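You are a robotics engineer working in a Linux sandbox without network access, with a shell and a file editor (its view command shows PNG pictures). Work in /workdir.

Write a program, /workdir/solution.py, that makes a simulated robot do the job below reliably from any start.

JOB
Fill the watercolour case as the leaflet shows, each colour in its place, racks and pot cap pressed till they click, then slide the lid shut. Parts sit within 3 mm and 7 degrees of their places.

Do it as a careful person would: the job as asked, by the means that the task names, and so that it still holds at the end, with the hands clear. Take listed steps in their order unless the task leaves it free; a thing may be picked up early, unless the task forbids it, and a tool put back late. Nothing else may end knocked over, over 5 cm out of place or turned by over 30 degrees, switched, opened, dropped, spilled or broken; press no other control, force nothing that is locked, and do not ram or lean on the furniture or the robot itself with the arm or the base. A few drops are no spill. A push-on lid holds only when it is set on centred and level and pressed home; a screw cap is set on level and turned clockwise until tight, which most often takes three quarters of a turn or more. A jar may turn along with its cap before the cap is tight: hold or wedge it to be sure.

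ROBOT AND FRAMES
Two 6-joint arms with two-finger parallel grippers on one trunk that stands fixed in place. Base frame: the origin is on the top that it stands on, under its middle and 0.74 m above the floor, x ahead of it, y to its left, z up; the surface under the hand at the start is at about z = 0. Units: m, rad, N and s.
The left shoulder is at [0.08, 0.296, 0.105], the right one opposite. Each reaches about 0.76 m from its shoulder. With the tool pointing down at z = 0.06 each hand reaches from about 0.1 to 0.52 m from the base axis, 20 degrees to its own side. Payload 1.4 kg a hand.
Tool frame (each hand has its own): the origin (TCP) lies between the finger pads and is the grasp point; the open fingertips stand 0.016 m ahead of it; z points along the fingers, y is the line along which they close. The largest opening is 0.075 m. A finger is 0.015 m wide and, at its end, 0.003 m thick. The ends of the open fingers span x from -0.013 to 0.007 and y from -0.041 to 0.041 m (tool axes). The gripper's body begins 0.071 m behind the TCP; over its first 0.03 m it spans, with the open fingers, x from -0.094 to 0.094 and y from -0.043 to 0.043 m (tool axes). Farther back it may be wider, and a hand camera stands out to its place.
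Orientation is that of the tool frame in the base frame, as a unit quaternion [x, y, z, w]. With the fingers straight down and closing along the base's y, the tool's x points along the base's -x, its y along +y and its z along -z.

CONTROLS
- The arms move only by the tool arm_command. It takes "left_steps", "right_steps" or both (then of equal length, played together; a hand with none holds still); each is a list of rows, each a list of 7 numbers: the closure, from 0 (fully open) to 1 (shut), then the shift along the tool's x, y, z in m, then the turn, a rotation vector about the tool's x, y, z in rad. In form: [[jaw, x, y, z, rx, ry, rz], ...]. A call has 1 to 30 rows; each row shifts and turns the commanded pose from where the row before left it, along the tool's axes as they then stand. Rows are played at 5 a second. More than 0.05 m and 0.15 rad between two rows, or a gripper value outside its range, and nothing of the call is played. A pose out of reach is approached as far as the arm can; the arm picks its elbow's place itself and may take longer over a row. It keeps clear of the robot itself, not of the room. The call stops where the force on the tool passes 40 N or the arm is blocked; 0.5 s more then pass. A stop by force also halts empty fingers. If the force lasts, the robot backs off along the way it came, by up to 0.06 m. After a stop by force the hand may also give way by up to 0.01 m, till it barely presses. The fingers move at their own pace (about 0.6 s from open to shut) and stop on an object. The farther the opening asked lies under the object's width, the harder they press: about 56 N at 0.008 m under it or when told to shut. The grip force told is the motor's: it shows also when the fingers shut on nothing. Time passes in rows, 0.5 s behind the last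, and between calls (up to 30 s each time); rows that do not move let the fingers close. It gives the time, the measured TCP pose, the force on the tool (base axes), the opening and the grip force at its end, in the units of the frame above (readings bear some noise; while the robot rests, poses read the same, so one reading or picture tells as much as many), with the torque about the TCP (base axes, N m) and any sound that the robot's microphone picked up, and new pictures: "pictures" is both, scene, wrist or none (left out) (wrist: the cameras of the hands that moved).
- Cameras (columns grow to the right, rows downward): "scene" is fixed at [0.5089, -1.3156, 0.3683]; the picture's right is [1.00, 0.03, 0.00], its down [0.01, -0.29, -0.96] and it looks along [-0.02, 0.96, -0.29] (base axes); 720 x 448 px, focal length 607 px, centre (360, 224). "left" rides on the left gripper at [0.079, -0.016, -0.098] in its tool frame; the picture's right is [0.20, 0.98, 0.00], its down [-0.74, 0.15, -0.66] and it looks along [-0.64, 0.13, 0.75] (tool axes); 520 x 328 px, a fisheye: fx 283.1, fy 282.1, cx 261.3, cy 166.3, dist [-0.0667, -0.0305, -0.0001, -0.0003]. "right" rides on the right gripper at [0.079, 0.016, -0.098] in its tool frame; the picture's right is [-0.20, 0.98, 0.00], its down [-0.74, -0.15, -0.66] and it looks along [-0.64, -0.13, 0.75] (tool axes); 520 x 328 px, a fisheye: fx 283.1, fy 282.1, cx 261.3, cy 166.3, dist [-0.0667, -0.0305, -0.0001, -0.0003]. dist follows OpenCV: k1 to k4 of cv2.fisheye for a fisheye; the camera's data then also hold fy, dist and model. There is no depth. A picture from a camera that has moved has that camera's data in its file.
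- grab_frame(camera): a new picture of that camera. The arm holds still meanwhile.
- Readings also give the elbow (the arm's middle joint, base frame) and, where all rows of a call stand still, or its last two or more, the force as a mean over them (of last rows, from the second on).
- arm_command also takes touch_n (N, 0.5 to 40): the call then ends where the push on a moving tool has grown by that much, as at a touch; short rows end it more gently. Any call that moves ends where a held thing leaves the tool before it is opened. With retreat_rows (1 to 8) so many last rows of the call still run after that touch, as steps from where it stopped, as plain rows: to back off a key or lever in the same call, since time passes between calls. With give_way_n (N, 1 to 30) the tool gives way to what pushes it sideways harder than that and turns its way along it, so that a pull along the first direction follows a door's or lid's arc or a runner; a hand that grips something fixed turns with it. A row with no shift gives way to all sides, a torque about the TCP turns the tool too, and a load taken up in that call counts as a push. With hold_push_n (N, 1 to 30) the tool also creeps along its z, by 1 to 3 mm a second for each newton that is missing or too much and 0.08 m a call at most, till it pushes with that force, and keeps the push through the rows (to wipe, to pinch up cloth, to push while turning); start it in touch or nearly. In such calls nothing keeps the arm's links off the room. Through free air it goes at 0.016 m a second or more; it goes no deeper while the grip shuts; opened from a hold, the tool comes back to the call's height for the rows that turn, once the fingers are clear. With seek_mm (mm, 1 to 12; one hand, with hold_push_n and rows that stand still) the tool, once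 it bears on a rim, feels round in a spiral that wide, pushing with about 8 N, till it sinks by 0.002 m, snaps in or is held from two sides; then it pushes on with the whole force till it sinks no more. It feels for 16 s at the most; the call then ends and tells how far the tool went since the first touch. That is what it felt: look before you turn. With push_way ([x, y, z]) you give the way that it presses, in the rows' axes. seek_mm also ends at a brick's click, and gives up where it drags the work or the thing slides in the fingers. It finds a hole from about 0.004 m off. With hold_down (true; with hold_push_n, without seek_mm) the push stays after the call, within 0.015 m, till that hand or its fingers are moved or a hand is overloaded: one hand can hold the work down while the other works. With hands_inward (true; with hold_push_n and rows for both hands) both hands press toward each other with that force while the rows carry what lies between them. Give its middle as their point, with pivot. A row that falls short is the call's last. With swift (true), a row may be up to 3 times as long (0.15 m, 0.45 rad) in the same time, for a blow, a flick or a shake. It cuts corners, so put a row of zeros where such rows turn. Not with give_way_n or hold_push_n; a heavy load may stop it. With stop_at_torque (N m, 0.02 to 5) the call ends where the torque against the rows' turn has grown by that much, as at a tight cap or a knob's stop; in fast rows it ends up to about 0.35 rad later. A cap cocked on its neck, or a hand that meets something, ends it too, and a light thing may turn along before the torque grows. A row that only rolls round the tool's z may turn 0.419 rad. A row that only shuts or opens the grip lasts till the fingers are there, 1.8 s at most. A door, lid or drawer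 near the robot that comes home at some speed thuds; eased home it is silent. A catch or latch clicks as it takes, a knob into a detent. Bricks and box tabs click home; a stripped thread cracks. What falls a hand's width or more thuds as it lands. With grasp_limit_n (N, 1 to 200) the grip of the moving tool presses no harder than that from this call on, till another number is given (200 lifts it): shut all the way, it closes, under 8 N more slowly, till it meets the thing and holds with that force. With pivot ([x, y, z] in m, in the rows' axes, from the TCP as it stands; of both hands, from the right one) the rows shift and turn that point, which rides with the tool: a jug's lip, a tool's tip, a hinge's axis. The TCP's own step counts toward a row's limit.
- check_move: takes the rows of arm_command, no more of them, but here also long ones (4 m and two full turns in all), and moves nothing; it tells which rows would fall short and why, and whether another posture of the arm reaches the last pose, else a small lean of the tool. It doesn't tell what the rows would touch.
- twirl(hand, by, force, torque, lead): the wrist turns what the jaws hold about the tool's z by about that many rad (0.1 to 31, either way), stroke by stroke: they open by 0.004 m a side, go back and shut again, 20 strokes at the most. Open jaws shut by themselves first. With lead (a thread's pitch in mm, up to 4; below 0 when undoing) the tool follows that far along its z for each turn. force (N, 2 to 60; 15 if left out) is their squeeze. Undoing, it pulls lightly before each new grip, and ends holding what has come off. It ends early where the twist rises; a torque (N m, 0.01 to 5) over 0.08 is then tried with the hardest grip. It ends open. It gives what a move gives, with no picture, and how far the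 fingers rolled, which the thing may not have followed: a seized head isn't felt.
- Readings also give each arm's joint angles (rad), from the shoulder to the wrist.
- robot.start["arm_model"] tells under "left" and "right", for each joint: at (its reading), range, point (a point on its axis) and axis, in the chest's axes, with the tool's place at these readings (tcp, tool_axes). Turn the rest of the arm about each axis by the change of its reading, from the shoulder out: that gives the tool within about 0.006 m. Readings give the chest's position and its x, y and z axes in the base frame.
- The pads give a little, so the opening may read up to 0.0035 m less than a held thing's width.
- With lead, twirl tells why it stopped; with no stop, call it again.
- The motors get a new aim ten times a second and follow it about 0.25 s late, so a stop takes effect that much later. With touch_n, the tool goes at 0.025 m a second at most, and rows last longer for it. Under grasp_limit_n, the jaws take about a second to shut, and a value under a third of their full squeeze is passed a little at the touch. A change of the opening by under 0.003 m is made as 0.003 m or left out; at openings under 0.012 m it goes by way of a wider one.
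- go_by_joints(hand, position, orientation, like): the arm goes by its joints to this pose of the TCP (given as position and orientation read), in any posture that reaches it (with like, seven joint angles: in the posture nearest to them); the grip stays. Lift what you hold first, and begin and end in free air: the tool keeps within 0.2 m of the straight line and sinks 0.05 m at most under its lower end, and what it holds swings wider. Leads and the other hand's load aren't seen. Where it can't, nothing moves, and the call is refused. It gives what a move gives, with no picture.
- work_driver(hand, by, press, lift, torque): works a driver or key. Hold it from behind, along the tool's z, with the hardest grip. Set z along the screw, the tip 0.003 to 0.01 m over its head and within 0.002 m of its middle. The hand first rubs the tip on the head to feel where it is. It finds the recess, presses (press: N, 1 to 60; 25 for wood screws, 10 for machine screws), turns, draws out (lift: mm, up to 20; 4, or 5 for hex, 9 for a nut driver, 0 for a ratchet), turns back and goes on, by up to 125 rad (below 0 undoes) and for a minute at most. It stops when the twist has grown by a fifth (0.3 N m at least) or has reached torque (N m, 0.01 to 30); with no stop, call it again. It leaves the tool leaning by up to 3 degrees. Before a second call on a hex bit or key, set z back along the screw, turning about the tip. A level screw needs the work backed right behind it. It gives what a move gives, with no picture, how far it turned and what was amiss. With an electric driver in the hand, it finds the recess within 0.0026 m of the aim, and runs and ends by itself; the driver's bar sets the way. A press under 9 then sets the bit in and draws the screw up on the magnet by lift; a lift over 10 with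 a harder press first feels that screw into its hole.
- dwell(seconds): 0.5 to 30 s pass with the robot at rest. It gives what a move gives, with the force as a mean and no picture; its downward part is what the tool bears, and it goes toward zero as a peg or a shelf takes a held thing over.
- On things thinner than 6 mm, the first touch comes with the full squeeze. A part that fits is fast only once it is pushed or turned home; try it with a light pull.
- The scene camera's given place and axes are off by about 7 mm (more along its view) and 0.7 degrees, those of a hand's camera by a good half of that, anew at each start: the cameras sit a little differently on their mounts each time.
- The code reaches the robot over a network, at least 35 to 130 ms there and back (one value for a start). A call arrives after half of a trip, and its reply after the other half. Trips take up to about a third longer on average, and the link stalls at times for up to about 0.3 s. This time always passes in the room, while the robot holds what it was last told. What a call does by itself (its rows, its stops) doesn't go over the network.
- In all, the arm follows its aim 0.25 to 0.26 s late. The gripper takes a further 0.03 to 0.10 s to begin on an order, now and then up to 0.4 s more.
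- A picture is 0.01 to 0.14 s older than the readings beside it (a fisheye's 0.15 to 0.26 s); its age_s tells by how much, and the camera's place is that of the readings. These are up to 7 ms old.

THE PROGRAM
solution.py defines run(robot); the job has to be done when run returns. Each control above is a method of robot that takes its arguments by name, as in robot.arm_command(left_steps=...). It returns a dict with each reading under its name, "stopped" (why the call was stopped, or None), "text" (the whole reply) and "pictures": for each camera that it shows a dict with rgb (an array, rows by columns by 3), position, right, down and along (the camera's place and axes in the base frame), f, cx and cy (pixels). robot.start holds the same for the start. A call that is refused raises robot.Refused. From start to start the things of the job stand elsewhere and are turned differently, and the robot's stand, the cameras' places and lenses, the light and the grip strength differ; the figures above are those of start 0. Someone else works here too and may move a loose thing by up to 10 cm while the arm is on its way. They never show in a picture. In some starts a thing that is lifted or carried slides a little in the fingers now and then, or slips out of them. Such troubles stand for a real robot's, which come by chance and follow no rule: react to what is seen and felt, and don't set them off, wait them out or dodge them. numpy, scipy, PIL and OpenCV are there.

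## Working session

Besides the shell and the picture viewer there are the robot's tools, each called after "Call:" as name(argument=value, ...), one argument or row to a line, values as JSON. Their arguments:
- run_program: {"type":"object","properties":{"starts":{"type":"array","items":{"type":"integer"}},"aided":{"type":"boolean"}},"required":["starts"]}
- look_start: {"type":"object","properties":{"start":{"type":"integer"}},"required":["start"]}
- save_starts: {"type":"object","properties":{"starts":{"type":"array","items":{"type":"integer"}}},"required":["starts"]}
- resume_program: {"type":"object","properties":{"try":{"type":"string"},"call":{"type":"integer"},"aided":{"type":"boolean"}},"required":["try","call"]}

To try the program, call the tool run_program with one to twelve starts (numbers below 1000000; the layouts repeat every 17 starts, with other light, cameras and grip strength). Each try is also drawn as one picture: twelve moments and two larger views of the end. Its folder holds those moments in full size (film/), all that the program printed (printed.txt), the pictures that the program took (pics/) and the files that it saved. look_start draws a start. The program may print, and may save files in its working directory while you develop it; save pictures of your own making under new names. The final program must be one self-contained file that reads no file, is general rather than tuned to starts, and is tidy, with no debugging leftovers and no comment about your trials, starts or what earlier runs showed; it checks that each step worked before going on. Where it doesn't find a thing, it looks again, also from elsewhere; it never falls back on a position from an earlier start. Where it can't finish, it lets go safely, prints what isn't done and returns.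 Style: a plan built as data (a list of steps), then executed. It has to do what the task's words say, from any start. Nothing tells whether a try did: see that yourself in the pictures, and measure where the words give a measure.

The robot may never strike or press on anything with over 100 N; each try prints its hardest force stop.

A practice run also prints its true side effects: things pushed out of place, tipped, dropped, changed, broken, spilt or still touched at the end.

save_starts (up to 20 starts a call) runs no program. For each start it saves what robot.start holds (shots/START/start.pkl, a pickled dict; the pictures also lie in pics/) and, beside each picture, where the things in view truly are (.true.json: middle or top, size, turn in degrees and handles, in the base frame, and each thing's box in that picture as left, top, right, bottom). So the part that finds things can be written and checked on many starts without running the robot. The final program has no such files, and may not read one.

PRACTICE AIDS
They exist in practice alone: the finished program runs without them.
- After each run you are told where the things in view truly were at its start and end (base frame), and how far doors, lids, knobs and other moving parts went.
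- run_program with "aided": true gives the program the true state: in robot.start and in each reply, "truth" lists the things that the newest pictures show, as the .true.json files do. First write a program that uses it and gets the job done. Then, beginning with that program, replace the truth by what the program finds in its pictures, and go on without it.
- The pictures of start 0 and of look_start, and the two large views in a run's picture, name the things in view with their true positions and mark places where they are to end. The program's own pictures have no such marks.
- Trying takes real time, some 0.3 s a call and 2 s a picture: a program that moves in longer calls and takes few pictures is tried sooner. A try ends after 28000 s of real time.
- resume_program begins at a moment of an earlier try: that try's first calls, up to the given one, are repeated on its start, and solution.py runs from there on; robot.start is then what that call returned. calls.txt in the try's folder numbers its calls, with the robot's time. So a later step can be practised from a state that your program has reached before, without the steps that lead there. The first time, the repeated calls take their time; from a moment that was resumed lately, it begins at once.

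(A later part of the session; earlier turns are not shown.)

Call:
resume_program(
  try="055_start17",
  call=47,
  aided=true,
)

```text
start 17: the program ran to its end; ended at 813 s after 380 calls; force stops 0; side effects: none; picture: runs/061_start17/film.png
truly, at the start (base frame, m): watercolour case middle [0.394, -0.317, 0.026], turned 71.0 degrees; paint pan middle [0.171, -0.229, 0.013], turned 55.0 degrees; paint pan middle [0.207, -0.104, 0.013], turned -45.0 degrees; paint pan middle [0.194, -0.061, 0.013], turned 137.0 degrees; paint pan middle [0.209, -0.199, 0.013], turned -113.0 degrees; paint pan middle [0.206, 0.014, 0.013], turned 133.0 degrees; paint pan middle [0.161, -0.294, 0.007], turned -25.0 degrees; paint pan middle [0.255, 0.076, 0.013], turned 75.0 degrees; paint pan middle [0.109, -0.178, 0.013], turned -159.0 degrees; paint pan middle [0.156, -0.003, 0.013], turned -171.0 degrees; mixing well middle [0.504, -0.503, 0.015], turned -45.0 degrees; mixing well middle [0.708, -0.622, 0.015], turned 32.0 degrees; rinsing pot middle [0.52, -0.76, 0.012], turned -139.0 degrees; travel brush middle [0.621, -0.54, 0.018], turned -45.0 degrees; sliding lid middle [0.698, -0.462, 0.025], turned -45.0 degrees; pan rack middle [0.308, -0.004, 0.011], turned -45.0 degrees
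truly, at the end (base frame, m): watercolour case middle [0.394, -0.317, 0.026], turned 71.0 degrees; paint pan middle [0.171, -0.229, 0.013], turned 55.0 degrees; paint pan middle [0.051, -0.128, 0.012], turned -8.0 degrees; paint pan middle [0.206, 0.014, 0.013], turned 133.0 degrees; paint pan middle [0.161, -0.294, 0.007], turned -25.0 degrees; paint pan middle [0.255, 0.076, 0.013], turned 75.0 degrees; paint pan middle [0.109, -0.178, 0.013], turned -159.0 degrees; mixing well middle [0.408, -0.7, 0.009], turned -60.0 degrees; mixing well middle [0.708, -0.622, 0.015], turned 32.0 degrees; rinsing pot middle [0.52, -0.76, 0.012], turned -139.0 degrees; travel brush middle [0.621, -0.54, 0.018], turned -45.0 degrees; sliding lid middle [0.698, -0.462, 0.025], turned -45.0 degrees; pan rack middle [0.308, -0.004, 0.011], turned -45.0 degrees; pan rack middle [0.257, -0.054, 0.011], turned -45.0 degrees; pot cap middle [0.502, -0.588, 0.009], turned -79.0 degrees; parts board middle [0.654, -0.506, 0.01], turned -45.0 degrees
place [ 417.5 -700.5    0. ] 0.5368625365044789
77 t58 s-1 x0 e0 15.8:(0 0 0 t0|0 0) 15.8:(-1 -2 1 t7|-4 0) 12.4:(-2 -6 4 t22|-10 0) 9.3:(-3 -9 7 t36|-11 -1) 2.5:(-3 -13 9 t61|-12 -3) HELD
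108 t58 s-1 x0 e3 14.5:(-0 1 1 t6|0 0) 14.4:(-1 -1 3 t15|-3 1) 10.3:(1 -8 8 t48|-10 -1) 7.9:(2 -11 9 t57|-12 -3) 3.0:(2 -14 9 t66|-12 -3) HELD
139 t62 s-1 x0 e0 15.1:(0 -1 0 t2|0 0) 15.1:(0 -4 2 t9|-4 1) 10.9:(-1 -10 7 t43|-9 -1) 9.2:(-4 -11 8 t51|-11 -3) 2.5:(-3 -15 8 t66|-11 -4) HELD
169 t62 s-1 x0 e3 14.5:(1 2 1 t5|0 0) 14.4:(1 0 4 t19|-4 -1) 11.2:(2 -6 7 t44|-10 -2) 8.9:(3 -10 8 t53|-12 -3) 2.5:(3 -13 8 t66|-12 -4) HELD
198 t58 s-1 x0 e0 14.3:(-1 1 0 t2|0 0) 14.3:(-2 -2 4 t18|-5 -0) 11.2:(-2 -7 7 t40|-9 -2) 3.6:(-2 -14 9 t64|-10 -3) HELD
225 t58 s-1 x0 e3 14.5:(-0 1 -0 t1|0 0) 14.3:(1 -2 4 t22|-7 0) 11.1:(2 -7 7 t43|-9 -3) 2.5:(3 -10 9 t63|-10 -4) HELD
254 t58 s-4 x0 e0 14.3:(1 -1 1 t4|0 0) 14.3:(0 -3 3 t15|-3 1) 10.9:(-1 -10 7 t43|-10 -2) 7.6:(-1 -13 8 t57|-11 -3) 2.9:(-1 -14 8 t64|-10 -2) HELD
285 t58 s-4 x0 e3 14.1:(-2 1 1 t7|0 0) 13.9:(-1 -1 4 t18|-4 -0) 10.6:(-2 -9 8 t46|-11 -2) 8.3:(-2 -13 8 t54|-11 -2) 2.9:(-2 -14 9 t64|-11 -2) HELD
318 t58 s2 x0 e0 14.7:(-1 2 2 t10|0 0) 14.5:(-1 -0 4 t18|-4 1) 10.3:(-2 -8 8 t48|-10 -2) 8.1:(-3 -12 9 t58|-12 -3) 3.4:(-3 -14 9 t66|-12 -3) HELD
346 t58 s2 x0 e3 14.4:(1 1 -0 t0|0 0) 14.5:(2 -5 5 t23|-7 -1) 10.6:(3 -8 7 t37|-9 -3) 9.7:(2 -11 8 t49|-11 -5) 3.7:(3 -15 9 t61|-11 -5) HELD
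377 t50 s-1 x0 e0 14.9:(-1 1 1 t6|0 0) 14.5:(-1 -1 3 t17|-3 1) 9.3:(1 -14 8 t52|-10 -3) 6.1:(-0 -17 8 t57|-13 -3) 4.6:(-0 -17 8 t55|-13 -3) HELD
409 t50 s-1 x0 e3 14.5:(-1 2 -0 t1|0 0) 14.4:(-0 0 2 t10|-3 -0) 9.9:(-1 -10 8 t45|-11 -2) 5.4:(0 -16 8 t66|-13 -5) 3.3:(-1 -13 8 t56|-12 -3) HELD
```

```bash
cd /workdir && cat > e3.py <<'E'
from ed import *
cut('j_grasps', 'def astride(', 'ROUND_ABOUT, FROM_ABOVE', '''def astride(kind, back, height, tilt, gap, end):
    """The tool in a cup's frame, tilted from straight down, with one fingertip so far back from its wall and the other a gap away."""
    return shift(0, -kind.half[0] - back, height) @ rot_x(tilt) @ shift(0, gap / 2, 0.016) @ rot_z(end) @ DOWN @ shift(-PAD[0])


def by_the_rim(kind):
    """Slanting grasps of a cup's near wall, for one that is too far away to be taken across."""
    tall = 2 * kind.half[2]
    return [Grasp(astride(kind, 0.005, 0.008, tilt, opening, end), astride(kind, 0, tall - 0.006, 0, CUP_WALL, end), opening, CUP_WALL,
                  AWKWARD, np.inf, True)
            for tilt, end in zip(*combinations(np.arange(36, 80, 4) * DEG, HALF_TURN)) for opening in [tall / np.sin(tilt) + 0.004]]


''')
sub('j_grasps', 'HOVER, SPARE, CUP_WALL = 0.055, 0.014, 0.002\n', 'HOVER, SPARE, CUP_WALL = 0.055, 0.014, 0.002\nAWKWARD = 3.0       # a part that costs more to take is drawn nearer first\n')
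sub('l_worker', 'AWKWARD = 3.0       # a part that costs more to take is dragged nearer first\n', '')
sub('d_arm', 'return self.gap < max(self.grasp.width - 0.005, 0.0003)', 'return self.gap < max(self.grasp.width - 0.005, 0.001)')
sub('k_handler', 'if not max(grasp.width - 0.005, 0.0003) < arm.gap < grasp.width + 0.003:', 'if not -0.005 < arm.gap - grasp.width < 0.003:')
cut('k_handler', '    def seize(self, part, move):', '        wanted, allowed = part.T', '''    def descend(self, part, move):
        """Lower the open fingers to a thing that they have approached, and look at it from there."""
        arm, grasp = move.arm, move.grasp
        felt = self.feel(arm, part, grasp)
        if not felt:
            arm.glide(hover(part.T @ grasp.T, 0.015), part.T @ grasp.T, still=2)
        if part.kind not in (CASE_KIND, BOARD_KIND, BRUSH_KIND):
            self.spot(part, self.room.look(arm), 0.004, 0.0004 if felt else 0.0015)

    def seize(self, part, move):
        """Shut the fingers across a thing; gives its pose in the tool frame."""
        arm, grasp, kind = move.arm, move.grasp, part.kind
        self.descend(part, move)
''')
cut('k_handler', '    def pinch(self, part, move):', '    def take(self', '''    def pinch(self, part, move):
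        """Hook a cup by its near rim, tip it till its wall lies along the fingers and shut them; gives its pose in the tool frame."""
        arm, grasp, kind = move.arm, move.grasp, part.kind
        tall, tilt, end = 2 * kind.half[2], tilt_of(grasp.T @ DOWN), yaw_of(grasp.shut @ DOWN)
        self.descend(part, move)

        def tool(back, height):
            return part.T @ astride(kind, back, height, tilt, arm.opening, end)

        def creep(goal, way):
            """Slide the lower fingertip over the ground till it is so far back from where the wall was; gives how far it is."""
            for back in goal + way * np.arange(0, 0.01, 0.0015):
                arm.glide(tool(back, -0.003), pace=0.003, forces=(-1.2 * UP,), still=2)
                back = -arm.miss(tool(0, 0)) @ (tool(0, 0)[:3, :3].T @ part.T[:3, 1])
                note("creep %.1f %.1f" % (goal / MM, back / MM), arm.miss(tool(0, 0)) @ (tool(0, 0)[:3, :3].T @ part.T[:3, :3]) / MM, "gap %.1f" % (arm.gap / MM), truth(kind.name))
                if way * (goal - back) < 0.001:
                    break
            return back

        arm.glide(tool(0.005, 0.007), pace=0.006, still=2)
        arm.settle(tool(0.005, 0.007), (0.0012, 0.003, 0.003))
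        arm.glide(tool(0.005, -0.002), pace=0.004, forces=(NO_FORCE, -UP))
        creep(0, -1)
        arm.opening = (tall - 0.003) * np.sin(tilt) + 0.0025
        start = creep(-0.003, -1)
        creep(start + 0.3 * tall, 1)
        arm.opening -= 0.0035
        creep(start + 0.56 * tall, 1)
        arm.grip(0, grasp_limit_n=GRIP_FORCES[kind.name])
        note("pinch gap %.1f" % (arm.gap / MM), truth(kind.name))
        return inv(grasp.shut)

''')
# make_room moves to the handler
cut('l_worker', '    def make_room(self, lid):', '    def thread_in', '')
cut('k_handler', '    def move_case(self, cost_of, suits):', '    def move_board', '''    def make_room(self, for_board):
        """Drag the case by a wall to where the lid can be slid in, if need be out of the board's way; gives the arms that can do that."""
        room = self.room
        toward = unit(min(((arm.root - self.home[:3, 3]) * (1, 1, 0) for arm in self.hands), key=norm))
        swept = [(pose(way * toward) @ self.home, *BOARD_KIND.boxes[0]) for way in (0, 0.1)]

        def cost_of(places):
            in_the_way = ramp(room.plan_gap(places, CASE_RIM, swept), 0.01, -0.03)
            return np.min([entry_costs(arm, places) for arm in self.hands], 0) + 8 * in_the_way * for_board

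        def fitters(place, spare=0):
            arm = min(self.hands, key=lambda arm: entry_costs(arm, place))
            return [arm] if lid_fits(room, arm, place, spare) else []

        for _ in range(6):
            path = case_path(room, cost_of, fitters)
            if path is None:
                return fitters(room.case.T)
            room.put_case(self.slide(room.case, path, 5.5))
            self.spot_case(self.draw_back(self.busy))
        raise Trouble("the case would not go where it is wanted")

''')
sub('k_handler', '''            if part.seat is None and Part(BOARD_KIND, before).covers(part):
                part.T = board.T @ inv(before) @ part.T
''', '''            if part.seat is None and Part(BOARD_KIND, before).covers(part):
                part.T = board.T @ inv(before) @ part.T
            elif part.seat is None and Part(BOARD_KIND, before).covers(part, 0.025):
                part.T = self.room.settled(part.kind, levelled(part.T))
''')
cut('k_handler', '    def bring_nearer(self, part):', '        if drag is not None:', '''    def bring_nearer(self, part):
        """Drag a part, or the board under the lid or in front of a cup, to where it is easier to take; False if that can't be done."""
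        room, board, cup = self.room, self.room.boards[1], part.kind in (WELL_KIND, POT_KIND)

        def cost_of(poses):
            return remoteness(room, self.hands, part.kind, poses)

        if (cup or part.kind is LID_KIND) and board.drags < 3 and board.covers(part, 0.04 * cup) and cost_of(part.T) > 2:
            if cup:
                self.make_room(True)
            path = board_path(room, board, lambda poses: cost_of(poses @ inv(board.T) @ part.T))
            if path is not None:
                self.move_board(board, path)
                return True
        if part.drags > 4 or cup or part.kind is BRUSH_KIND or room.case.covers(part):
            return False
        drag = best_drag(room, self.hands, part, lambda poses: cost_of(poses) + 0.8 * uneven(room, part.kind, poses) * (part.kind is not LID_KIND))
''')
sub('j_slides', ''' + 3 * ramp(np.min(near, 0), 0.1, 0) + 0.8 * uneven(room, kind, poses) * (kind is not LID_KIND)''', ''' + 3 * ramp(np.min(near, 0), 0.1, 0)''')
sub('j_slides', "too far, askew out there, by the robot's foot or on an edge.", "too far, askew out there or by the robot's foot.")
sub('j_slides', '''    if goal is None:
        raise Trouble("there is no room for the lid")
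''', '''    if goal is None or goal == first:
        return None
''')
sub('j_slides', "    return slide(*places[[first] + corners[::-1]]) if goal != first else None", "    return slide(*places[[first] + corners[::-1]])")
sub('j_slides', "the way included; None if it stands there.", "the way included; None if there is no better one.")
sub('f_parts', '''    def covers(self, other):
        """Whether the middle of another thing lies within this one's outline."""
        return box_distance(apply(inv(self.T), other.middle)[:2], -self.kind.half[:2], self.kind.half[:2]) < 0''',
'''    def covers(self, other, margin=0.0):
        """Whether the middle of another thing lies within this one's outline."""
        return box_distance(apply(inv(self.T), other.middle)[:2], -self.kind.half[:2], self.kind.half[:2]) < margin''')
sub('l_worker', '''                    fitters = [self.make_room(part)]
''', '''                    fitters = self.make_room(room.boards[1].drags > 0 or remoteness(room, self.hands, LID_KIND, part.T) > AWKWARD)
                    if not fitters:
                        raise Trouble("there is no room for the lid")
''')
sub('l_worker', '"pot": (0.6, 1.6, 2.5)', '"pot": (0.5, 1.6, 2.5)')
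E
python e3.py && ./build.sh dev.py x20.py && python -m pyflakes solution.py 2>/dev/null | head; cat x20.py; cat t52.py
```

```text
RESUME = None
def experiment(w):
    global QUIET
    QUIET = True
    left = work(w)
    print("LEFT", [s.name for s in left][:3], "calls", SPY.count, "clock", w.busy.reply.get("clock"), "real %.0f" % (_time.time() - T0))
from t19 import *
import lib
class Sim(Worker):
    def __init__(s,room,arms): s.room,s.hands,s.arms,s.done,s.busy,s.txt=room,arms,room.arms,{},arms[0],''; s.home=room.boards[1].T; s.due=-99; s.misfits=[]
    def take(s,part,m):
        s.txt+=" %s%s%d>%d(%.1f)"%("PINCH "*m.grasp.by_rim,m.arm.name[0],tilt_of(m.start@m.grasp.T@DOWN)/DEG,tilt_of(m.end@m.grasp.shut@DOWN)/DEG,m.cost)
        m.arm.held,m.arm.hold,m.arm.grasp=part,inv(m.grasp.shut),m.grasp
    def put(s,part,m): part.T=s.room.settled(part.kind,levelled(m.end)); m.arm.held=None; s.txt+='/l%d'%(norm(between(m.end,levelled(m.end))[3:])/DEG)
    def insert(s,part,m,step): part.T=m.end; part.seat=inv(s.room.case.T)@m.end; m.arm.held=None; return part
    def search(s,*a): pass
    def approach(s,*a): return True
    def drag(s,d):
        p=d.part;p.drags+=1;T=dragged(p,apply(d.tool,fingertip(d.tool)),d.way)
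        s.txt+=' D%s(%d,t%d,g%.1f)'%(p.kind.name[0],norm(d.way)/MM,tilt_of(d.tool@DOWN)/DEG,d.gain)
        p.T=s.room.settled(p.kind,levelled(T))
    def slide(s,part,path,force=0):
        m,done=farthest_move(s.room,s.hands,part,path);s.txt+=' S%s(%d/%d t%d r%.2f)'%(part.kind.name[0],len(done),len(path),tilt_of(m.start@m.grasp.T@DOWN)/DEG,norm(((m.start@m.grasp.T)[:3,3]-m.arm.root)[:2]));return done[-1]
    def spot_case(s,v): pass
    def draw_back(s,a): pass
for s in map(int,sys.argv[1:]):
    room,arms=getroom(s);w=Sim(room,arms);out='';t0=time.time();room.wall=WALL
    un=[c for c in ROW if not any(p.colour==c for p in room.parts)]
    for p in room.parts:
        if p.kind is PAN_KIND: p.colour=p.colour or un.pop()
    for step in PLAN[1:-1]:
        if step.action in (Worker.click,Worker.shut): continue
        if os.environ.get('LID') and step.kind not in (None,LID_KIND): p=w.part_for(step);p.seat=step.T;p.T=room.case.T@p.seat;continue
        w.txt='';t=time.time()
        if step.kind is LID_KIND:
            l=w.part_for(step);w.txt+=' r%.2f rem%.1f'%(min(norm((l.middle-a.root)[:2]) for a in arms),remoteness(room,arms,LID_KIND,l.T))
        try: step.action(w,step)
        except Trouble as e:
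            w.txt+=' X '+str(e)
            for a in arms: a.held=None
            if step.kind is not None and step.kind is not LID_KIND: p=w.part_for(step);p.seat=step.T;p.T=room.case.T@p.seat
        if len(w.txt)>34 or 'S' in w.txt or 'D' in w.txt or 'X' in w.txt or 'P' in w.txt: out+='\n   %s %.0fs:%s'%(step.name,time.time()-t,w.txt)
        if step.name=='lid': out+=' e%.1f'%min(entry_costs(a,room.case.T) for a in arms)
    print(s,'%.0fs'%(time.time()-t0),out,flush=True)
```

```bash
cd /workdir && cp -r src bak/9_src && ls && wc -l src/*.py && cat build.sh && cat x20.py && cat t52.py
```

```text
R.pkl
bak
base.py
build.sh
cal.pkl
cal0.pkl
cal1.pkl
cal10.pkl
cal11.pkl
cal12.pkl
cal13.pkl
cal14.pkl
cal15.pkl
cal16.pkl
cal2.pkl
cal3.pkl
cal4.pkl
cal5.pkl
cal6.pkl
cal7.pkl
cal8.pkl
cal9.pkl
chk2.pkl
chk3.pkl
dbg.py
dbg2.py
dev.py
dl.py
e1.py
e2.py
e3.py
e4.py
e5.py
ed.py
ex6.py
fake.py
fr.pkl
fr0.pkl
fr17.pkl
fr34.pkl
held.pkl
holds.pkl
lib.py
lst.py
mp.py
nn.sh
nt.sh
o1
o1.txt
o2
o2.txt
old
pics
room0.pkl
room1.pkl
room10.pkl
room11.pkl
room12.pkl
room13.pkl
room14.pkl
room15.pkl
room16.pkl
room2.pkl
room3.pkl
room4.pkl
room5.pkl
room6.pkl
room7.pkl
room8.pkl
room9.pkl
rp.py
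runs
shots
sits.pkl
solution.py
src
start0
survey.pkl
t10.py
t100.py
t101.py
t102.py
t103.py
t104.py
t105.py
t106.py
t15.py
t18.py
t19.py
t20.py
t21.py
t22.py
t23.py
t24.py
t25.py
t26.py
t27.py
t28.py
t29.py
t30.py
t31.py
t32.py
t33.py
t34.py
t35.py
t36.py
t37.py
t38.py
t39.py
t40.py
t41.py
t42.py
t43.py
t44.py
t45.py
t46.py
t47.py
t48.py
t49.py
t50.py
t51.py
t52.py
t53.py
t54.py
t55.py
t56.py
t60.py
t61.py
t62.py
t63.py
t64.py
t65.py
t66.py
t67.py
t68.py
t69.py
t7.py
t70.py
t71.py
t72.py
t73.py
t74.py
t75.py
t76.py
t77.py
t78.py
t79.py
t80.py
t81.py
t82.py
t83.py
t84.py
t85.py
t86.py
t87.py
t88.py
t89.py
t90.py
t91.py
t92.py
t93.py
t94.py
t95.py
t96.py
tones.pkl
vw.py
x1.py
x10.py
x11.py
x12.py
x13.py
x14.py
x15.py
x16.py
x17.py
x18.py
x19.py
x2.py
x20.py
x21.py
x22.py
x3.py
x4.py
x5.py
x6.py
x7.py
x8.py
x9.py
   248 src/a_geometry.py
   432 src/b_vision.py
   144 src/c_scene.py
   246 src/d_arm.py
    83 src/e_calibration.py
   161 src/f_parts.py
   209 src/g_room.py
   112 src/h_survey.py
   127 src/i_find.py
   206 src/j_grasps.py
   164 src/j_slides.py
   450 src/k_handler.py
   388 src/l_worker.py
    52 src/m_plan.py
  3022 total
#!/bin/bash
# build.sh [extra files]: lib.py = all of src; solution.py = src + extras
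cd /workdir; cat src/*.py > lib.py; cat src/*.py "$@" > solution.py
RESUME = None
def experiment(w):
    global QUIET
    QUIET = True
    left = work(w)
    print("LEFT", [s.name for s in left][:3], "calls", SPY.count, "clock", w.busy.reply.get("clock"), "real %.0f" % (_time.time() - T0))
from t19 import *
import lib
class Sim(Worker):
    def __init__(s,room,arms): s.room,s.hands,s.arms,s.done,s.busy,s.txt=room,arms,room.arms,{},arms[0],''; s.home=room.boards[1].T; s.due=-99; s.misfits=[]
    def take(s,part,m):
        s.txt+=" %s%s%d>%d(%.1f)"%("PINCH "*m.grasp.by_rim,m.arm.name[0],tilt_of(m.start@m.grasp.T@DOWN)/DEG,tilt_of(m.end@m.grasp.shut@DOWN)/DEG,m.cost)
        m.arm.held,m.arm.hold,m.arm.grasp=part,inv(m.grasp.shut),m.grasp
    def put(s,part,m): part.T=s.room.settled(part.kind,levelled(m.end)); m.arm.held=None; s.txt+='/l%d'%(norm(between(m.end,levelled(m.end))[3:])/DEG)
    def insert(s,part,m,step): part.T=m.end; part.seat=inv(s.room.case.T)@m.end; m.arm.held=None; return part
    def search(s,*a): pass
    def approach(s,*a): return True
    def drag(s,d):
        p=d.part;p.drags+=1;T=dragged(p,apply(d.tool,fingertip(d.tool)),d.way)
        s.txt+=' D%s(%d,t%d,g%.1f)'%(p.kind.name[0],norm(d.way)/MM,tilt_of(d.tool@DOWN)/DEG,d.gain)
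        p.T=s.room.settled(p.kind,levelled(T))
    def slide(s,part,path,force=0):
        m,done=farthest_move(s.room,s.hands,part,path);s.txt+=' S%s(%d/%d t%d r%.2f)'%(part.kind.name[0],len(done),len(path),tilt_of(m.start@m.grasp.T@DOWN)/DEG,norm(((m.start@m.grasp.T)[:3,3]-m.arm.root)[:2]));return done[-1]
    def spot_case(s,v): pass
    def draw_back(s,a): pass
for s in map(int,sys.argv[1:]):
    room,arms=getroom(s);w=Sim(room,arms);out='';t0=time.time();room.wall=WALL
    un=[c for c in ROW if not any(p.colour==c for p in room.parts)]
    for p in room.parts:
        if p.kind is PAN_KIND: p.colour=p.colour or un.pop()
    for step in PLAN[1:-1]:
        if step.action in (Worker.click,Worker.shut): continue
        if os.environ.get('LID') and step.kind not in (None,LID_KIND): p=w.part_for(step);p.seat=step.T;p.T=room.case.T@p.seat;continue
        w.txt='';t=time.time()
        if step.kind is LID_KIND:
            l=w.part_for(step);w.txt+=' r%.2f rem%.1f'%(min(norm((l.middle-a.root)[:2]) for a in arms),remoteness(room,arms,LID_KIND,l.T))
        try: step.action(w,step)
        except Trouble as e:
            w.txt+=' X '+str(e)
            for a in arms: a.held=None
            if step.kind is not None and step.kind is not LID_KIND: p=w.part_for(step);p.seat=step.T;p.T=room.case.T@p.seat
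        if len(w.txt)>34 or 'S' in w.txt or 'D' in w.txt or 'X' in w.txt or 'P' in w.txt: out+='\n   %s %.0fs:%s'%(step.name,time.time()-t,w.txt)
        if step.name=='lid': out+=' e%.1f'%min(entry_costs(a,room.case.T) for a in arms)
    print(s,'%.0fs'%(time.time()-t0),out,flush=True)
```

```bash
cd /workdir && cat src/k_handler.py
```

```text
# ---------------------------------------------------------------- handling things on the bench

GRIP_FORCES = {"pan": 56, "rack": 56, "well": 20, "pot": 20, "cap": 20, "brush": 25, "lid": 56, "case": 56, "board": 56}
HELD_DOUBT = np.diag([0.001, 0.0007, 0.0005, 0.01, 0.015, 0.01]) ** 2
SLIP_DOUBT = np.diag([0.0025, 0.001, 0.004, 0.02, 0.15, 0.02]) ** 2
NO_FORCE = np.zeros(3)


def close_fit(view, kind, wire, T, doubt, reaches, **options):
    """A fit in one close picture."""
    noise = depth_noise(view, kind, T)
    found = fit(view, wire, T, doubt + noise, reaches, paint_at(view, kind, T), **options)
    found.T = nudge(T, doubt @ np.linalg.solve(doubt + noise, between(T, found.T)))
    return found


class Handler:
    """Finds, takes, puts down and drags things, with one arm at a time while the other is parked."""

    def __init__(self, robot):
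        self.robot, self.arms = robot, [Arm(robot, "left"), Arm(robot, "right")]
        self.room, self.busy = None, self.arms[0]
        self.hands = []     # the arms that are near enough to the bench to be of use
        self.home = None    # where the board with the lid stood

    def use(self, arm):
        if self.busy is not arm:
            self.room.travel(self.busy, self.room.parked(self.busy))
            self.busy = arm

    def go(self, arm, tool):
        """Travel to a pose of the tool and take a picture there."""
        self.use(arm)
        self.room.travel(arm, arm.reach(tool[None])[0], still=2)
        return self.room.look(arm)

    def draw_back(self, arm):
        arm.glide(hover(arm.tool, 0.015), hover(arm.tool), still=2)
        return self.room.look(arm)

    def look_round(self, arm, point, views):
        """A picture of a point from another side than the views have it from; None if the arm has no such pose."""
        room = self.room
        tools = pose(point) @ rot_z(heading(point - arm.root)) @ SLANTS @ shift(z=-0.085)
        rays = unit(apply(tools, arm.mount[:3, 3]) - point)
        apart = np.min([np.full(len(rays), 0.5)] + [norm(rays - unit(view.eye - point)) for view in views], 0)
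        q = inverse(arm.root, tools)
        able = (arm.slack(q) > 0.05) & (rays[:, 2] > 0.6)
        able[able] = room.clearance(arm, q[able], arm.gap) > 0.012
        worths = apart + 0.8 * rays[:, 2] - 0.06 * np.abs(q - arm.q).max(1)
        return self.go(arm, tools[able][worths[able].argmax()]) if able.any() else None

    def aligned(self, views):
        """Views of the case, shifted so that they agree on its place."""
        views = [copy(view) for view in views]
        for view, case in zip(views, [self.spot_case(view, 0.014) for view in views]):
            view.T = self.room.case.T @ inv(case) @ view.T
        return views

    def look_into_case(self):
        """Aligned views of both halves of the case, each from two sides."""
        views = []
        for point in apply(self.room.case.T, MM * np.array([[-60, 0, 25], [55, 0, 25]])):
            arm, own = min(self.hands, key=lambda arm: abs(norm(point - arm.root) - 0.3) - 0.15 * (arm is self.busy)), []
            for _ in range(2):
                own += filter(None, [self.look_round(arm, point, own)])
            views += own
        return self.aligned(views)

    def survey(self):
        """Find the bench with the scene camera, then all that is on it with the hands' cameras."""
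        view = View(self.robot.grab_frame(camera="scene")["pictures"]["scene"])
        view.balance(grey_gain(view.rgb, ~view.blocked))
        view.blocked |= view.cover_balls(np.vstack([arm.balls() for arm in self.arms] + [MAST_BALLS]))
        for arm in self.arms:
            arm.sync()
        bench = find_bench(view)
        if bench is None:
            for arm in self.arms:
                arm.follow([moved(arm, arm.q, 0.06 * UP)])
            raise Trouble("the leaflet and the boards were not found")
        room = self.room = Room(self.arms, bench)
        points = bench_points(room)

        def away(arm):
            return norm(arm.root[:2] - apply(bench, (-0.25, 0, 0))[:2])

        main, second = sorted(self.arms, key=away)
        self.busy, hands = second, [main, second][:1 + (away(second) < 0.6)]
        self.use(main)
        views = scan(room, main, points, 5, (0, FULL_GAP, 0.03))
        if second in hands:
            self.use(second)
            own, others = (norm(points[:, :2] - arm.root[:2]) for arm in (second, main))
            views += scan(room, second, points[own < np.clip(others + 0.15, 0.35, away(second) + 0.05)], 14, (0, FULL_GAP, 0.03))
        calibrate(room, views)
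        find_parts(room, views, points)
        self.hands, self.home = hands, room.boards[1].T

    def search(self, middle=None):
        """Look anew at all that lies round a point, or on the whole bench."""
        room, views = self.room, []

        def within(points, radius):
            return norm(points[..., :2] - (points if middle is None else middle)[..., :2]) < radius

        points = bench_points(room)
        points = points[within(points, 0.24)]
        reaches = np.array([norm(points[:, :2] - arm.root[:2]) - 0.12 * (arm is self.busy) for arm in self.hands])
        for arm in sorted(self.hands, key=lambda arm: arm is not self.busy):
            own = points[reaches.argmin(0) == self.hands.index(arm)]
            if len(own) > 8:
                self.use(arm)
                views += scan(room, arm, own, 4)
        if within(room.case.middle, 0.17):
            room.put_case(relocate(room, room.case, views))
        for board in room.boards:
            if board.drags and within(board.middle, 0.17):
                board.T = relocate(room, board, views)
        held = [arm.held for arm in self.arms]
        room.parts = [part for part in room.parts if part.seat is not None or part in held or not within(part.middle, 0.17)]
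        known = len(room.parts)
        find_parts(room, views, points, self.look_into_case() if within(room.case.middle, 0.22) else [])
        note("search", len(views), "views; found", [(p.colour or p.kind.name, round(p.score, 2)) for p in room.parts[known:]], len(room.parts))

    def recover(self, everywhere):
        """After a trouble: get the hand clear, look anew round it or everywhere, and put down what it holds."""
        room, arm = self.room, self.busy
        if not self.hands:
            return
        if not arm.synced:
            arm.sync()
        part, middle = arm.held, arm.tool[:3, 3]
        room.mishaps.append(arm.tool)
        if part is not None and (part.seat is not None or arm.empty):
            arm.held = None
            room.parts = [other for other in room.parts if other is not part or part.seat is not None]
        if arm.held is None and arm.gap > arm.opening + 0.002:
            arm.grip(min(arm.gap + 0.01, FULL_GAP))
        way = room.way_out(arm, arm.q, np.clip(0.09 - middle[2], 0.01, 0.06))
        arm.follow([moved(arm, arm.q, share * way) for share in np.linspace(0.2, 1, 5)], 0.012)
        self.search(None if everywhere else middle)
        for arm in self.hands:
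            if arm.held is not None:
                self.put_away(arm)

    def spot(self, part, view, reach=0.01, height=0.0015):
        """Fit a thing that should lie at rest in a picture; height is the doubt in that."""
        kind, room = part.kind, self.room
        if part is room.case:
            return self.spot_case(view)
        view = view.without([apply(other.T, other.kind.corners) for other in room.parts
                             if other is not part and other.seat is not None and other.kind is PAN_KIND])
        size = kind.half.max()
        T = sweep(view, kind.wire, part.T, reach, 0 if kind.round and part.T[2, 2] > 0.9 else reach / 3 / size / DEG, size)
        guesses = [T]
        for grow in (0.003, -0.003) * (reach > 0.005 and part.seat is None):
            rest = room.settled(kind, levelled(T), grow)
            if all(norm(between(guess, rest)[3:]) > 0.08 for guess in guesses):
                guesses.append(rest)
        fits = [close_fit(view, kind, kind.wire, guess, np.diag([0.003, 0.003, height, lean, lean, 0.05]) ** 2, (6, 4, 2.5))
                for guess in guesses for lean in [0.004 + 0.1 * norm(between(guess, levelled(guess))[3:])]]
        found = max(fits, key=lambda found: found.score + 0.03 * (found is fits[0]))
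        note("spot", kind.name, part.colour, ["%.2f" % f.score for f in fits], between(part.T, found.T), "tilt %.0f" % (tilt_of(found.T) / DEG))
        if found.score < (0.4 if reach > 0.005 else 0.22):
            room.phantoms.append((kind, part.middle))
            raise Trouble(f"the {kind.name} is not where it was")
        part.T = found.T
        if kind is PAN_KIND and reach > 0.005 and part.T[2, 2] > 0.7 and (tone := top_tone(view, kind, part.T)) is not None:
            part.paints.append(tone)
            room.name_paints()
            likeliest = min(PAINTS, key=lambda name: unlike(tone, PAINTS[name]))
            note("  colour", part.colour, likeliest, "%.1f" % unlike(tone, PAINTS[likeliest]), tone)
            if part.colour != likeliest and (part.colour is None or unlike(tone, PAINTS[part.colour]) > 15):
                room.phantoms.append((kind, part.middle))
                raise Trouble(f"the pan is not {part.colour}")
        return part.T

    def spot_held(self, arm, view):
        """Fit the held part in a picture; it counts as having slipped only if that fits clearly better."""
        kind, T, turn = arm.held.kind, view.tool @ arm.hold, both_parts(view.tool)
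        wire = kind.wire if T[2, 3] > MM * CASE_HEIGHT else kind.upper_wire
        fits = [close_fit(view, kind, wire, T, turn @ doubt @ turn.T, reaches, hidden=self.room.behind_walls,
                          blocked=view.off_lens if kind is PAN_KIND else None)
                for doubt, reaches in ((HELD_DOUBT, (5, 3, 2)), (SLIP_DOUBT, (6, 4, 3, 2)), (SLIP_DOUBT, (20, 12, 8, 5, 3, 2)))]
        found = max(fits, key=lambda found: found.score + 0.06 * (found is fits[0]))
        note("held", ["%.2f" % f.score for f in fits], found.count, between(arm.hold, inv(view.tool) @ found.T), "gap %.1f" % (arm.gap / MM))
        if arm.empty:
            raise Trouble(f"the {kind.name} slipped out of the fingers")
        if found.score > 0.3:
            arm.hold = inv(view.tool) @ found.T
        arm.held.T = view.tool @ arm.hold

    def spot_case(self, view, reach=0.01):
        """The case's pose as a picture has it, if that is within reach of the last one."""
        room = self.room
        racks = [part for part in room.parts if part.kind is RACK_KIND and part.seat is not None]
        view = view.without([apply(part.T, part.kind.corners) for part in room.parts
                             if part not in racks and (part.kind is not LID_KIND or part.seat is not None)])

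        def wire(eye, up):
            tops = np.vstack([RACK_TOP[:0]] + [RACK_TOP + np.r_[rack.seat[:3, 3], 0, 0, 0, 0] for rack in racks])
            return np.vstack([case_wire(eye), tops[~behind(tops[:, :3], eye, CASE_WALLS)]])

        fits = [fit(view, wire, T, (0.003, 0.003, 0.003, 0.01, 0.01, 0.02), (6, 4, 2.5))
                for T in (room.case.T, sweep(view, wire, room.case.T, reach, 300 * reach, 0.1))]
        found = fits[fits[1].score > fits[0].score + 0.03]
        note("case %.2f n %d" % (found.score, found.count), between(room.case.T, found.T))
        if found.score < 0.45:
            raise Trouble("the case is not where it was")
        room.put_case(found.T)
        return found.T

    def feel(self, arm, part, grasp):
        """Touch the ground on both sides of a small part, which tells its height better than pictures; False if it can't."""
        room, tips = self.room, np.vstack([TIP + (0, side * (grasp.opening / 2 + 0.001), 0) for side in (1, -1)])
        if part.kind in LARGE_KINDS:
            return False

        def heights(tool):
            return np.array([(apply(tool, tips)[:, 2] - room.support(apply(tool, tips), grow)).min() for grow in (0.003, -0.003)])

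        wanted, rest = part.T @ grasp.T, room.settled(part.kind, levelled(part.T))
        error = part.middle[2] - apply(rest, part.kind.middle)[2]
        if abs(error) > 0.012 or heights(wanted)[1] - error > 0.016:
            return False
        floor = shift(z=error - heights(wanted)[1]) @ wanted
        arm.glide(hover(wanted, 0.012), shift(z=0.006) @ floor, still=2)
        step = np.clip(14 * arm.give(UP), 0.003, 0.014)
        for depth in np.arange(step - 0.006, step + 0.0075, step):
            before = apply(arm.tool, PAD)[2]
            arm.glide(shift(z=-depth) @ floor, still=2)
            if before - apply(arm.tool, PAD)[2] < 0.7 * step:
                break
        felt = min(heights(arm.tool), key=lambda height: abs(height - error))
        note("feel: seen %.1f felt" % (error / MM), heights(arm.tool) / MM, arm.force, "step %.0f depth %.0f" % (step / MM, depth / MM))
        if abs(felt - error) > 0.007:
            return False
        ray = unit(part.middle - apply(hover(wanted), arm.mount[:3, 3]))
        part.T = pose((felt - error) * ray / ray[2]) @ part.T
        return True

    def approach(self, part, move):
        """Bring the open hand over a thing and look at it; False if the move then turns out not to suit."""
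        arm, room, colour = move.arm, self.room, part.colour
        equal = inv(part.T) @ move.start
        part.T, arm.opening = move.start, move.grasp.opening
        if part.seat is not None:
            part.seat = part.seat @ equal
        view = self.go(arm, hover(part.T @ move.grasp.T))
        if part.kind is not BOARD_KIND:
            self.spot(part, view, height=0.004)
        if part.kind in LARGE_KINDS:
            return norm(between(move.start, part.T)[3:]) < 0.22
        rim = apply(room.case.T, CASE_RIM + MM * CASE_HEIGHT * UP)
        if norm(rim - part.middle).min() < 0.1 and view.sees(view.project(rim)).mean() > 0.3:
            self.spot_case(view)
        seen = shift(z=apply(move.start, part.kind.middle)[2] - part.middle[2]) @ part.T
        gap = room.clearance(arm, arm.reach((seen @ move.grasp.T)[None]), arm.opening, None, room.boxes([part]))[0]
        if gap > -0.0015 and part.colour == colour and norm(between(move.start, seen)[3:]) < 0.22:
            return True
        note("replan gap %.1f" % (gap / MM), between(move.start, seen))
        part.T = seen
        return False

    def descend(self, part, move):
        """Lower the open fingers to a thing that they have approached, and look at it from there."""
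        arm, grasp = move.arm, move.grasp
        felt = self.feel(arm, part, grasp)
        if not felt:
            arm.glide(hover(part.T @ grasp.T, 0.015), part.T @ grasp.T, still=2)
        if part.kind not in (CASE_KIND, BOARD_KIND, BRUSH_KIND):
            self.spot(part, self.room.look(arm), 0.004, 0.0004 if felt else 0.0015)

    def seize(self, part, move):
        """Shut the fingers across a thing; gives its pose in the tool frame."""
        arm, grasp, kind = move.arm, move.grasp, part.kind
        self.descend(part, move)
        wanted, allowed = part.T @ grasp.T, np.array([0.002, 0.003, 0.001]) * (3 if kind in LARGE_KINDS else 1.5 if kind.round else 1)
        for attempt in range(5):
            note("miss", arm.miss(wanted) / MM)
            if np.any(np.abs(arm.miss(wanted)) > allowed):
                arm.glide(*[hover(wanted, 0.01)] * (attempt > 0), wanted, pace=0.008, still=2)
            if arm.settle(wanted, allowed * (1 + attempt / 3)):
                break
        else:
            raise Trouble(f"the hand did not get to the {kind.name}")
        arm.grip(0, grasp_limit_n=GRIP_FORCES[kind.name])
        miss = arm.miss(wanted)
        note("gap %.1f" % (arm.gap / MM), arm.reply[arm.name + "_grip_force"], miss / MM)
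        if not -0.005 < arm.gap - grasp.width < 0.003:
            self.room.phantoms.append((kind, part.middle))
            raise Trouble(f"the {kind.name} was not gripped")
        return pose(-miss * (1, 0, 1)) @ inv(grasp.shut)

    def pinch(self, part, move):
        """Hook a cup by its near rim, tip it till its wall lies along the fingers and shut them; gives its pose in the tool frame."""
        arm, grasp, kind = move.arm, move.grasp, part.kind
        tall, tilt, end = 2 * kind.half[2], tilt_of(grasp.T @ DOWN), yaw_of(grasp.shut @ DOWN)
        self.descend(part, move)

        def tool(back, height):
            return part.T @ astride(kind, back, height, tilt, arm.opening, end)

        def creep(goal, way):
            """Slide the lower fingertip over the ground till it is so far back from where the wall was; gives how far it is."""
            for back in goal + way * np.arange(0, 0.01, 0.0015):
                arm.glide(tool(back, -0.003), pace=0.003, forces=(-1.2 * UP,), still=2)
                back = -arm.miss(tool(0, 0)) @ (tool(0, 0)[:3, :3].T @ part.T[:3, 1])
                note("creep %.1f %.1f" % (goal / MM, back / MM), arm.miss(tool(0, 0)) @ (tool(0, 0)[:3, :3].T @ part.T[:3, :3]) / MM, "gap %.1f" % (arm.gap / MM), truth(kind.name))
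                if way * (goal - back) < 0.001:
                    break
            return back

        arm.glide(tool(0.005, 0.007), pace=0.006, still=2)
        arm.settle(tool(0.005, 0.007), (0.0012, 0.003, 0.003))
        arm.glide(tool(0.005, -0.002), pace=0.004, forces=(NO_FORCE, -UP))
        creep(0, -1)
        arm.opening = (tall - 0.003) * np.sin(tilt) + 0.0025
        start = creep(-0.003, -1)
        creep(start + 0.3 * tall, 1)
        arm.opening -= 0.0035
        creep(start + 0.56 * tall, 1)
        arm.grip(0, grasp_limit_n=GRIP_FORCES[kind.name])
        note("pinch gap %.1f" % (arm.gap / MM), truth(kind.name))
        return inv(grasp.shut)

    def take(self, part, move):
        arm = move.arm
        arm.hold, arm.held, arm.grasp = (self.pinch if move.grasp.by_rim else self.seize)(part, move), part, move.grasp
        arm.glide(hover(arm.tool), pace=0.02, still=2)
        if arm.empty:
            raise Trouble(f"the {part.kind.name} did not come along")

    def let_go(self, arm, opening):
        arm.push(NO_FORCE, still=1)
        arm.held.T, arm.held = arm.tool @ arm.hold, None
        arm.grip(opening)

    def put(self, part, move):
        arm = move.arm
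        self.spot_held(arm, self.go(arm, hover(move.end @ inv(arm.hold))))
        wanted = move.end @ inv(arm.hold)
        arm.glide(hover(wanted, 0.012), shift(z=0.002) @ wanted, still=0)
        arm.glide(shift(z=-0.003) @ wanted, pace=0.003, forces=(NO_FORCE, -1.5 * UP))
        note("put", between(wanted, arm.tool))
        self.let_go(arm, move.grasp.opening)
        part.T = self.room.settled(part.kind, levelled(part.T))
        self.spot(part, self.draw_back(arm), 0.014)

    def put_away(self, arm):
        """Stand what an arm holds on a free place."""
        move = first_move(self.room, [arm], arm.held, None)
        if move is None:
            raise Trouble(f"there is no place to put the {arm.held.kind.name}")
        note("== put away", "tilt %.0f" % (tilt_of(move.end @ inv(arm.hold) @ DOWN) / DEG), "lean %.0f" % (tilt_of(move.end) / DEG))
        self.put(arm.held, move)

    def slide(self, part, path, pull):
        """Take hold of the case, its lid or a board and slide it as far along a path as an arm can, against a friction of pull N."""
        move, path = farthest_move(self.room, self.hands, part, path)
        note("== slide", part.kind.name, move.arm.name, len(path))
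        self.approach(part, move)
        arm, hold = move.arm, self.seize(part, move)
        tools = (path @ inv(path[0]) @ arm.tool @ hold if part.kind is LID_KIND else path) @ inv(hold)
        arm.glide(*tools[1:], forces=pull * unit(np.diff(apply(tools, PAD), axis=0) * (1, 1, 0)))
        note("slid", between(tools[-1], arm.tool), arm.force)
        arm.push(NO_FORCE, still=1)
        arm.grip(move.grasp.opening)
        return arm.tool @ hold

    def drag(self, drag):
        """Press the shut fingers on a thing and draw it along."""
        arm, part, room = drag.arm, drag.part, self.room
        tip, before = fingertip(drag.tool), part.T
        spot = apply(inv(before) @ drag.tool, tip)
        note("== drag", part.colour or part.kind.name, "gain %.1f" % drag.gain, spot / MM, drag.way / MM, "tilt %.0f" % (tilt_of(drag.tool @ DOWN) / DEG))
        arm.opening, part.drags = 0, part.drags + 1
        self.spot(part, self.go(arm, hover(drag.tool)), height=0.004)
        touch = pose(apply(part.T, spot) - apply(before, spot)) @ drag.tool
        press = -(3 + 0.6 * part.kind.weight) * UP
        pull = press + 0.5 * (part.kind.weight - press[2]) * unit(drag.way)
        arm.glide(hover(touch, 0.012), shift(z=0.002) @ touch, pace=0.008, still=0)
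        arm.glide(shift(z=-0.002) @ touch, pace=0.002, forces=(NO_FORCE, press), point=tip)
        start = apply(arm.tool, tip)
        note("touch", between(touch, arm.tool), arm.force)
        arm.glide(pose(drag.way - 0.002 * UP) @ touch, pace=0.008, forces=(pull,), point=tip)
        way = (apply(arm.tool, tip) - start) * (1, 1, 0)
        note("drawn", way / MM, between(pose(drag.way) @ touch, arm.tool), arm.force)
        arm.push(NO_FORCE, still=1)
        part.T = room.settled(part.kind, levelled(dragged(part, start, way)))
        self.spot(part, self.draw_back(arm), 0.018, 0.004)

    def make_room(self, for_board):
        """Drag the case by a wall to where the lid can be slid in, if need be out of the board's way; gives the arms that can do that."""
        room = self.room
        toward = unit(min(((arm.root - self.home[:3, 3]) * (1, 1, 0) for arm in self.hands), key=norm))
        swept = [(pose(way * toward) @ self.home, *BOARD_KIND.boxes[0]) for way in (0, 0.1)]

        def cost_of(places):
            in_the_way = ramp(room.plan_gap(places, CASE_RIM, swept), 0.01, -0.03)
            return np.min([entry_costs(arm, places) for arm in self.hands], 0) + 8 * in_the_way * for_board

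        def fitters(place, spare=0):
            arm = min(self.hands, key=lambda arm: entry_costs(arm, place))
            return [arm] if lid_fits(room, arm, place, spare) else []

        for _ in range(6):
            path = case_path(room, cost_of, fitters)
            if path is None:
                return fitters(room.case.T)
            room.put_case(self.slide(room.case, path, 5.5))
            self.spot_case(self.draw_back(self.busy))
        raise Trouble("the case would not go where it is wanted")

    def move_board(self, board, path):
        """Slide the lid's board by a brush rest, and look where it and the lid have got to."""
        board.drags += 1
        before, board.T = board.T, level(self.slide(board, path, 3.5))
        for part in self.room.parts:
            if part.seat is None and Part(BOARD_KIND, before).covers(part):
                part.T = board.T @ inv(before) @ part.T
            elif part.seat is None and Part(BOARD_KIND, before).covers(part, 0.025):
                part.T = self.room.settled(part.kind, levelled(part.T))
        self.draw_back(self.busy)
        self.search(board.middle)
        note("BOARD", between(self.home, board.T))

    def bring_nearer(self, part):
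        """Drag a part, or the board under the lid or in front of a cup, to where it is easier to take; False if that can't be done."""
        room, board, cup = self.room, self.room.boards[1], part.kind in (WELL_KIND, POT_KIND)

        def cost_of(poses):
            return remoteness(room, self.hands, part.kind, poses)

        if (cup or part.kind is LID_KIND) and board.drags < 3 and board.covers(part, 0.04 * cup) and cost_of(part.T) > 2:
            if cup:
                self.make_room(True)
            path = board_path(room, board, lambda poses: cost_of(poses @ inv(board.T) @ part.T))
            if path is not None:
                self.move_board(board, path)
                return True
        if part.drags > 4 or cup or part.kind is BRUSH_KIND or room.case.covers(part):
            return False
        drag = best_drag(room, self.hands, part, lambda poses: cost_of(poses) + 0.8 * uneven(room, part.kind, poses) * (part.kind is not LID_KIND))
        if drag is not None:
            self.drag(drag)
        return drag is not None
```

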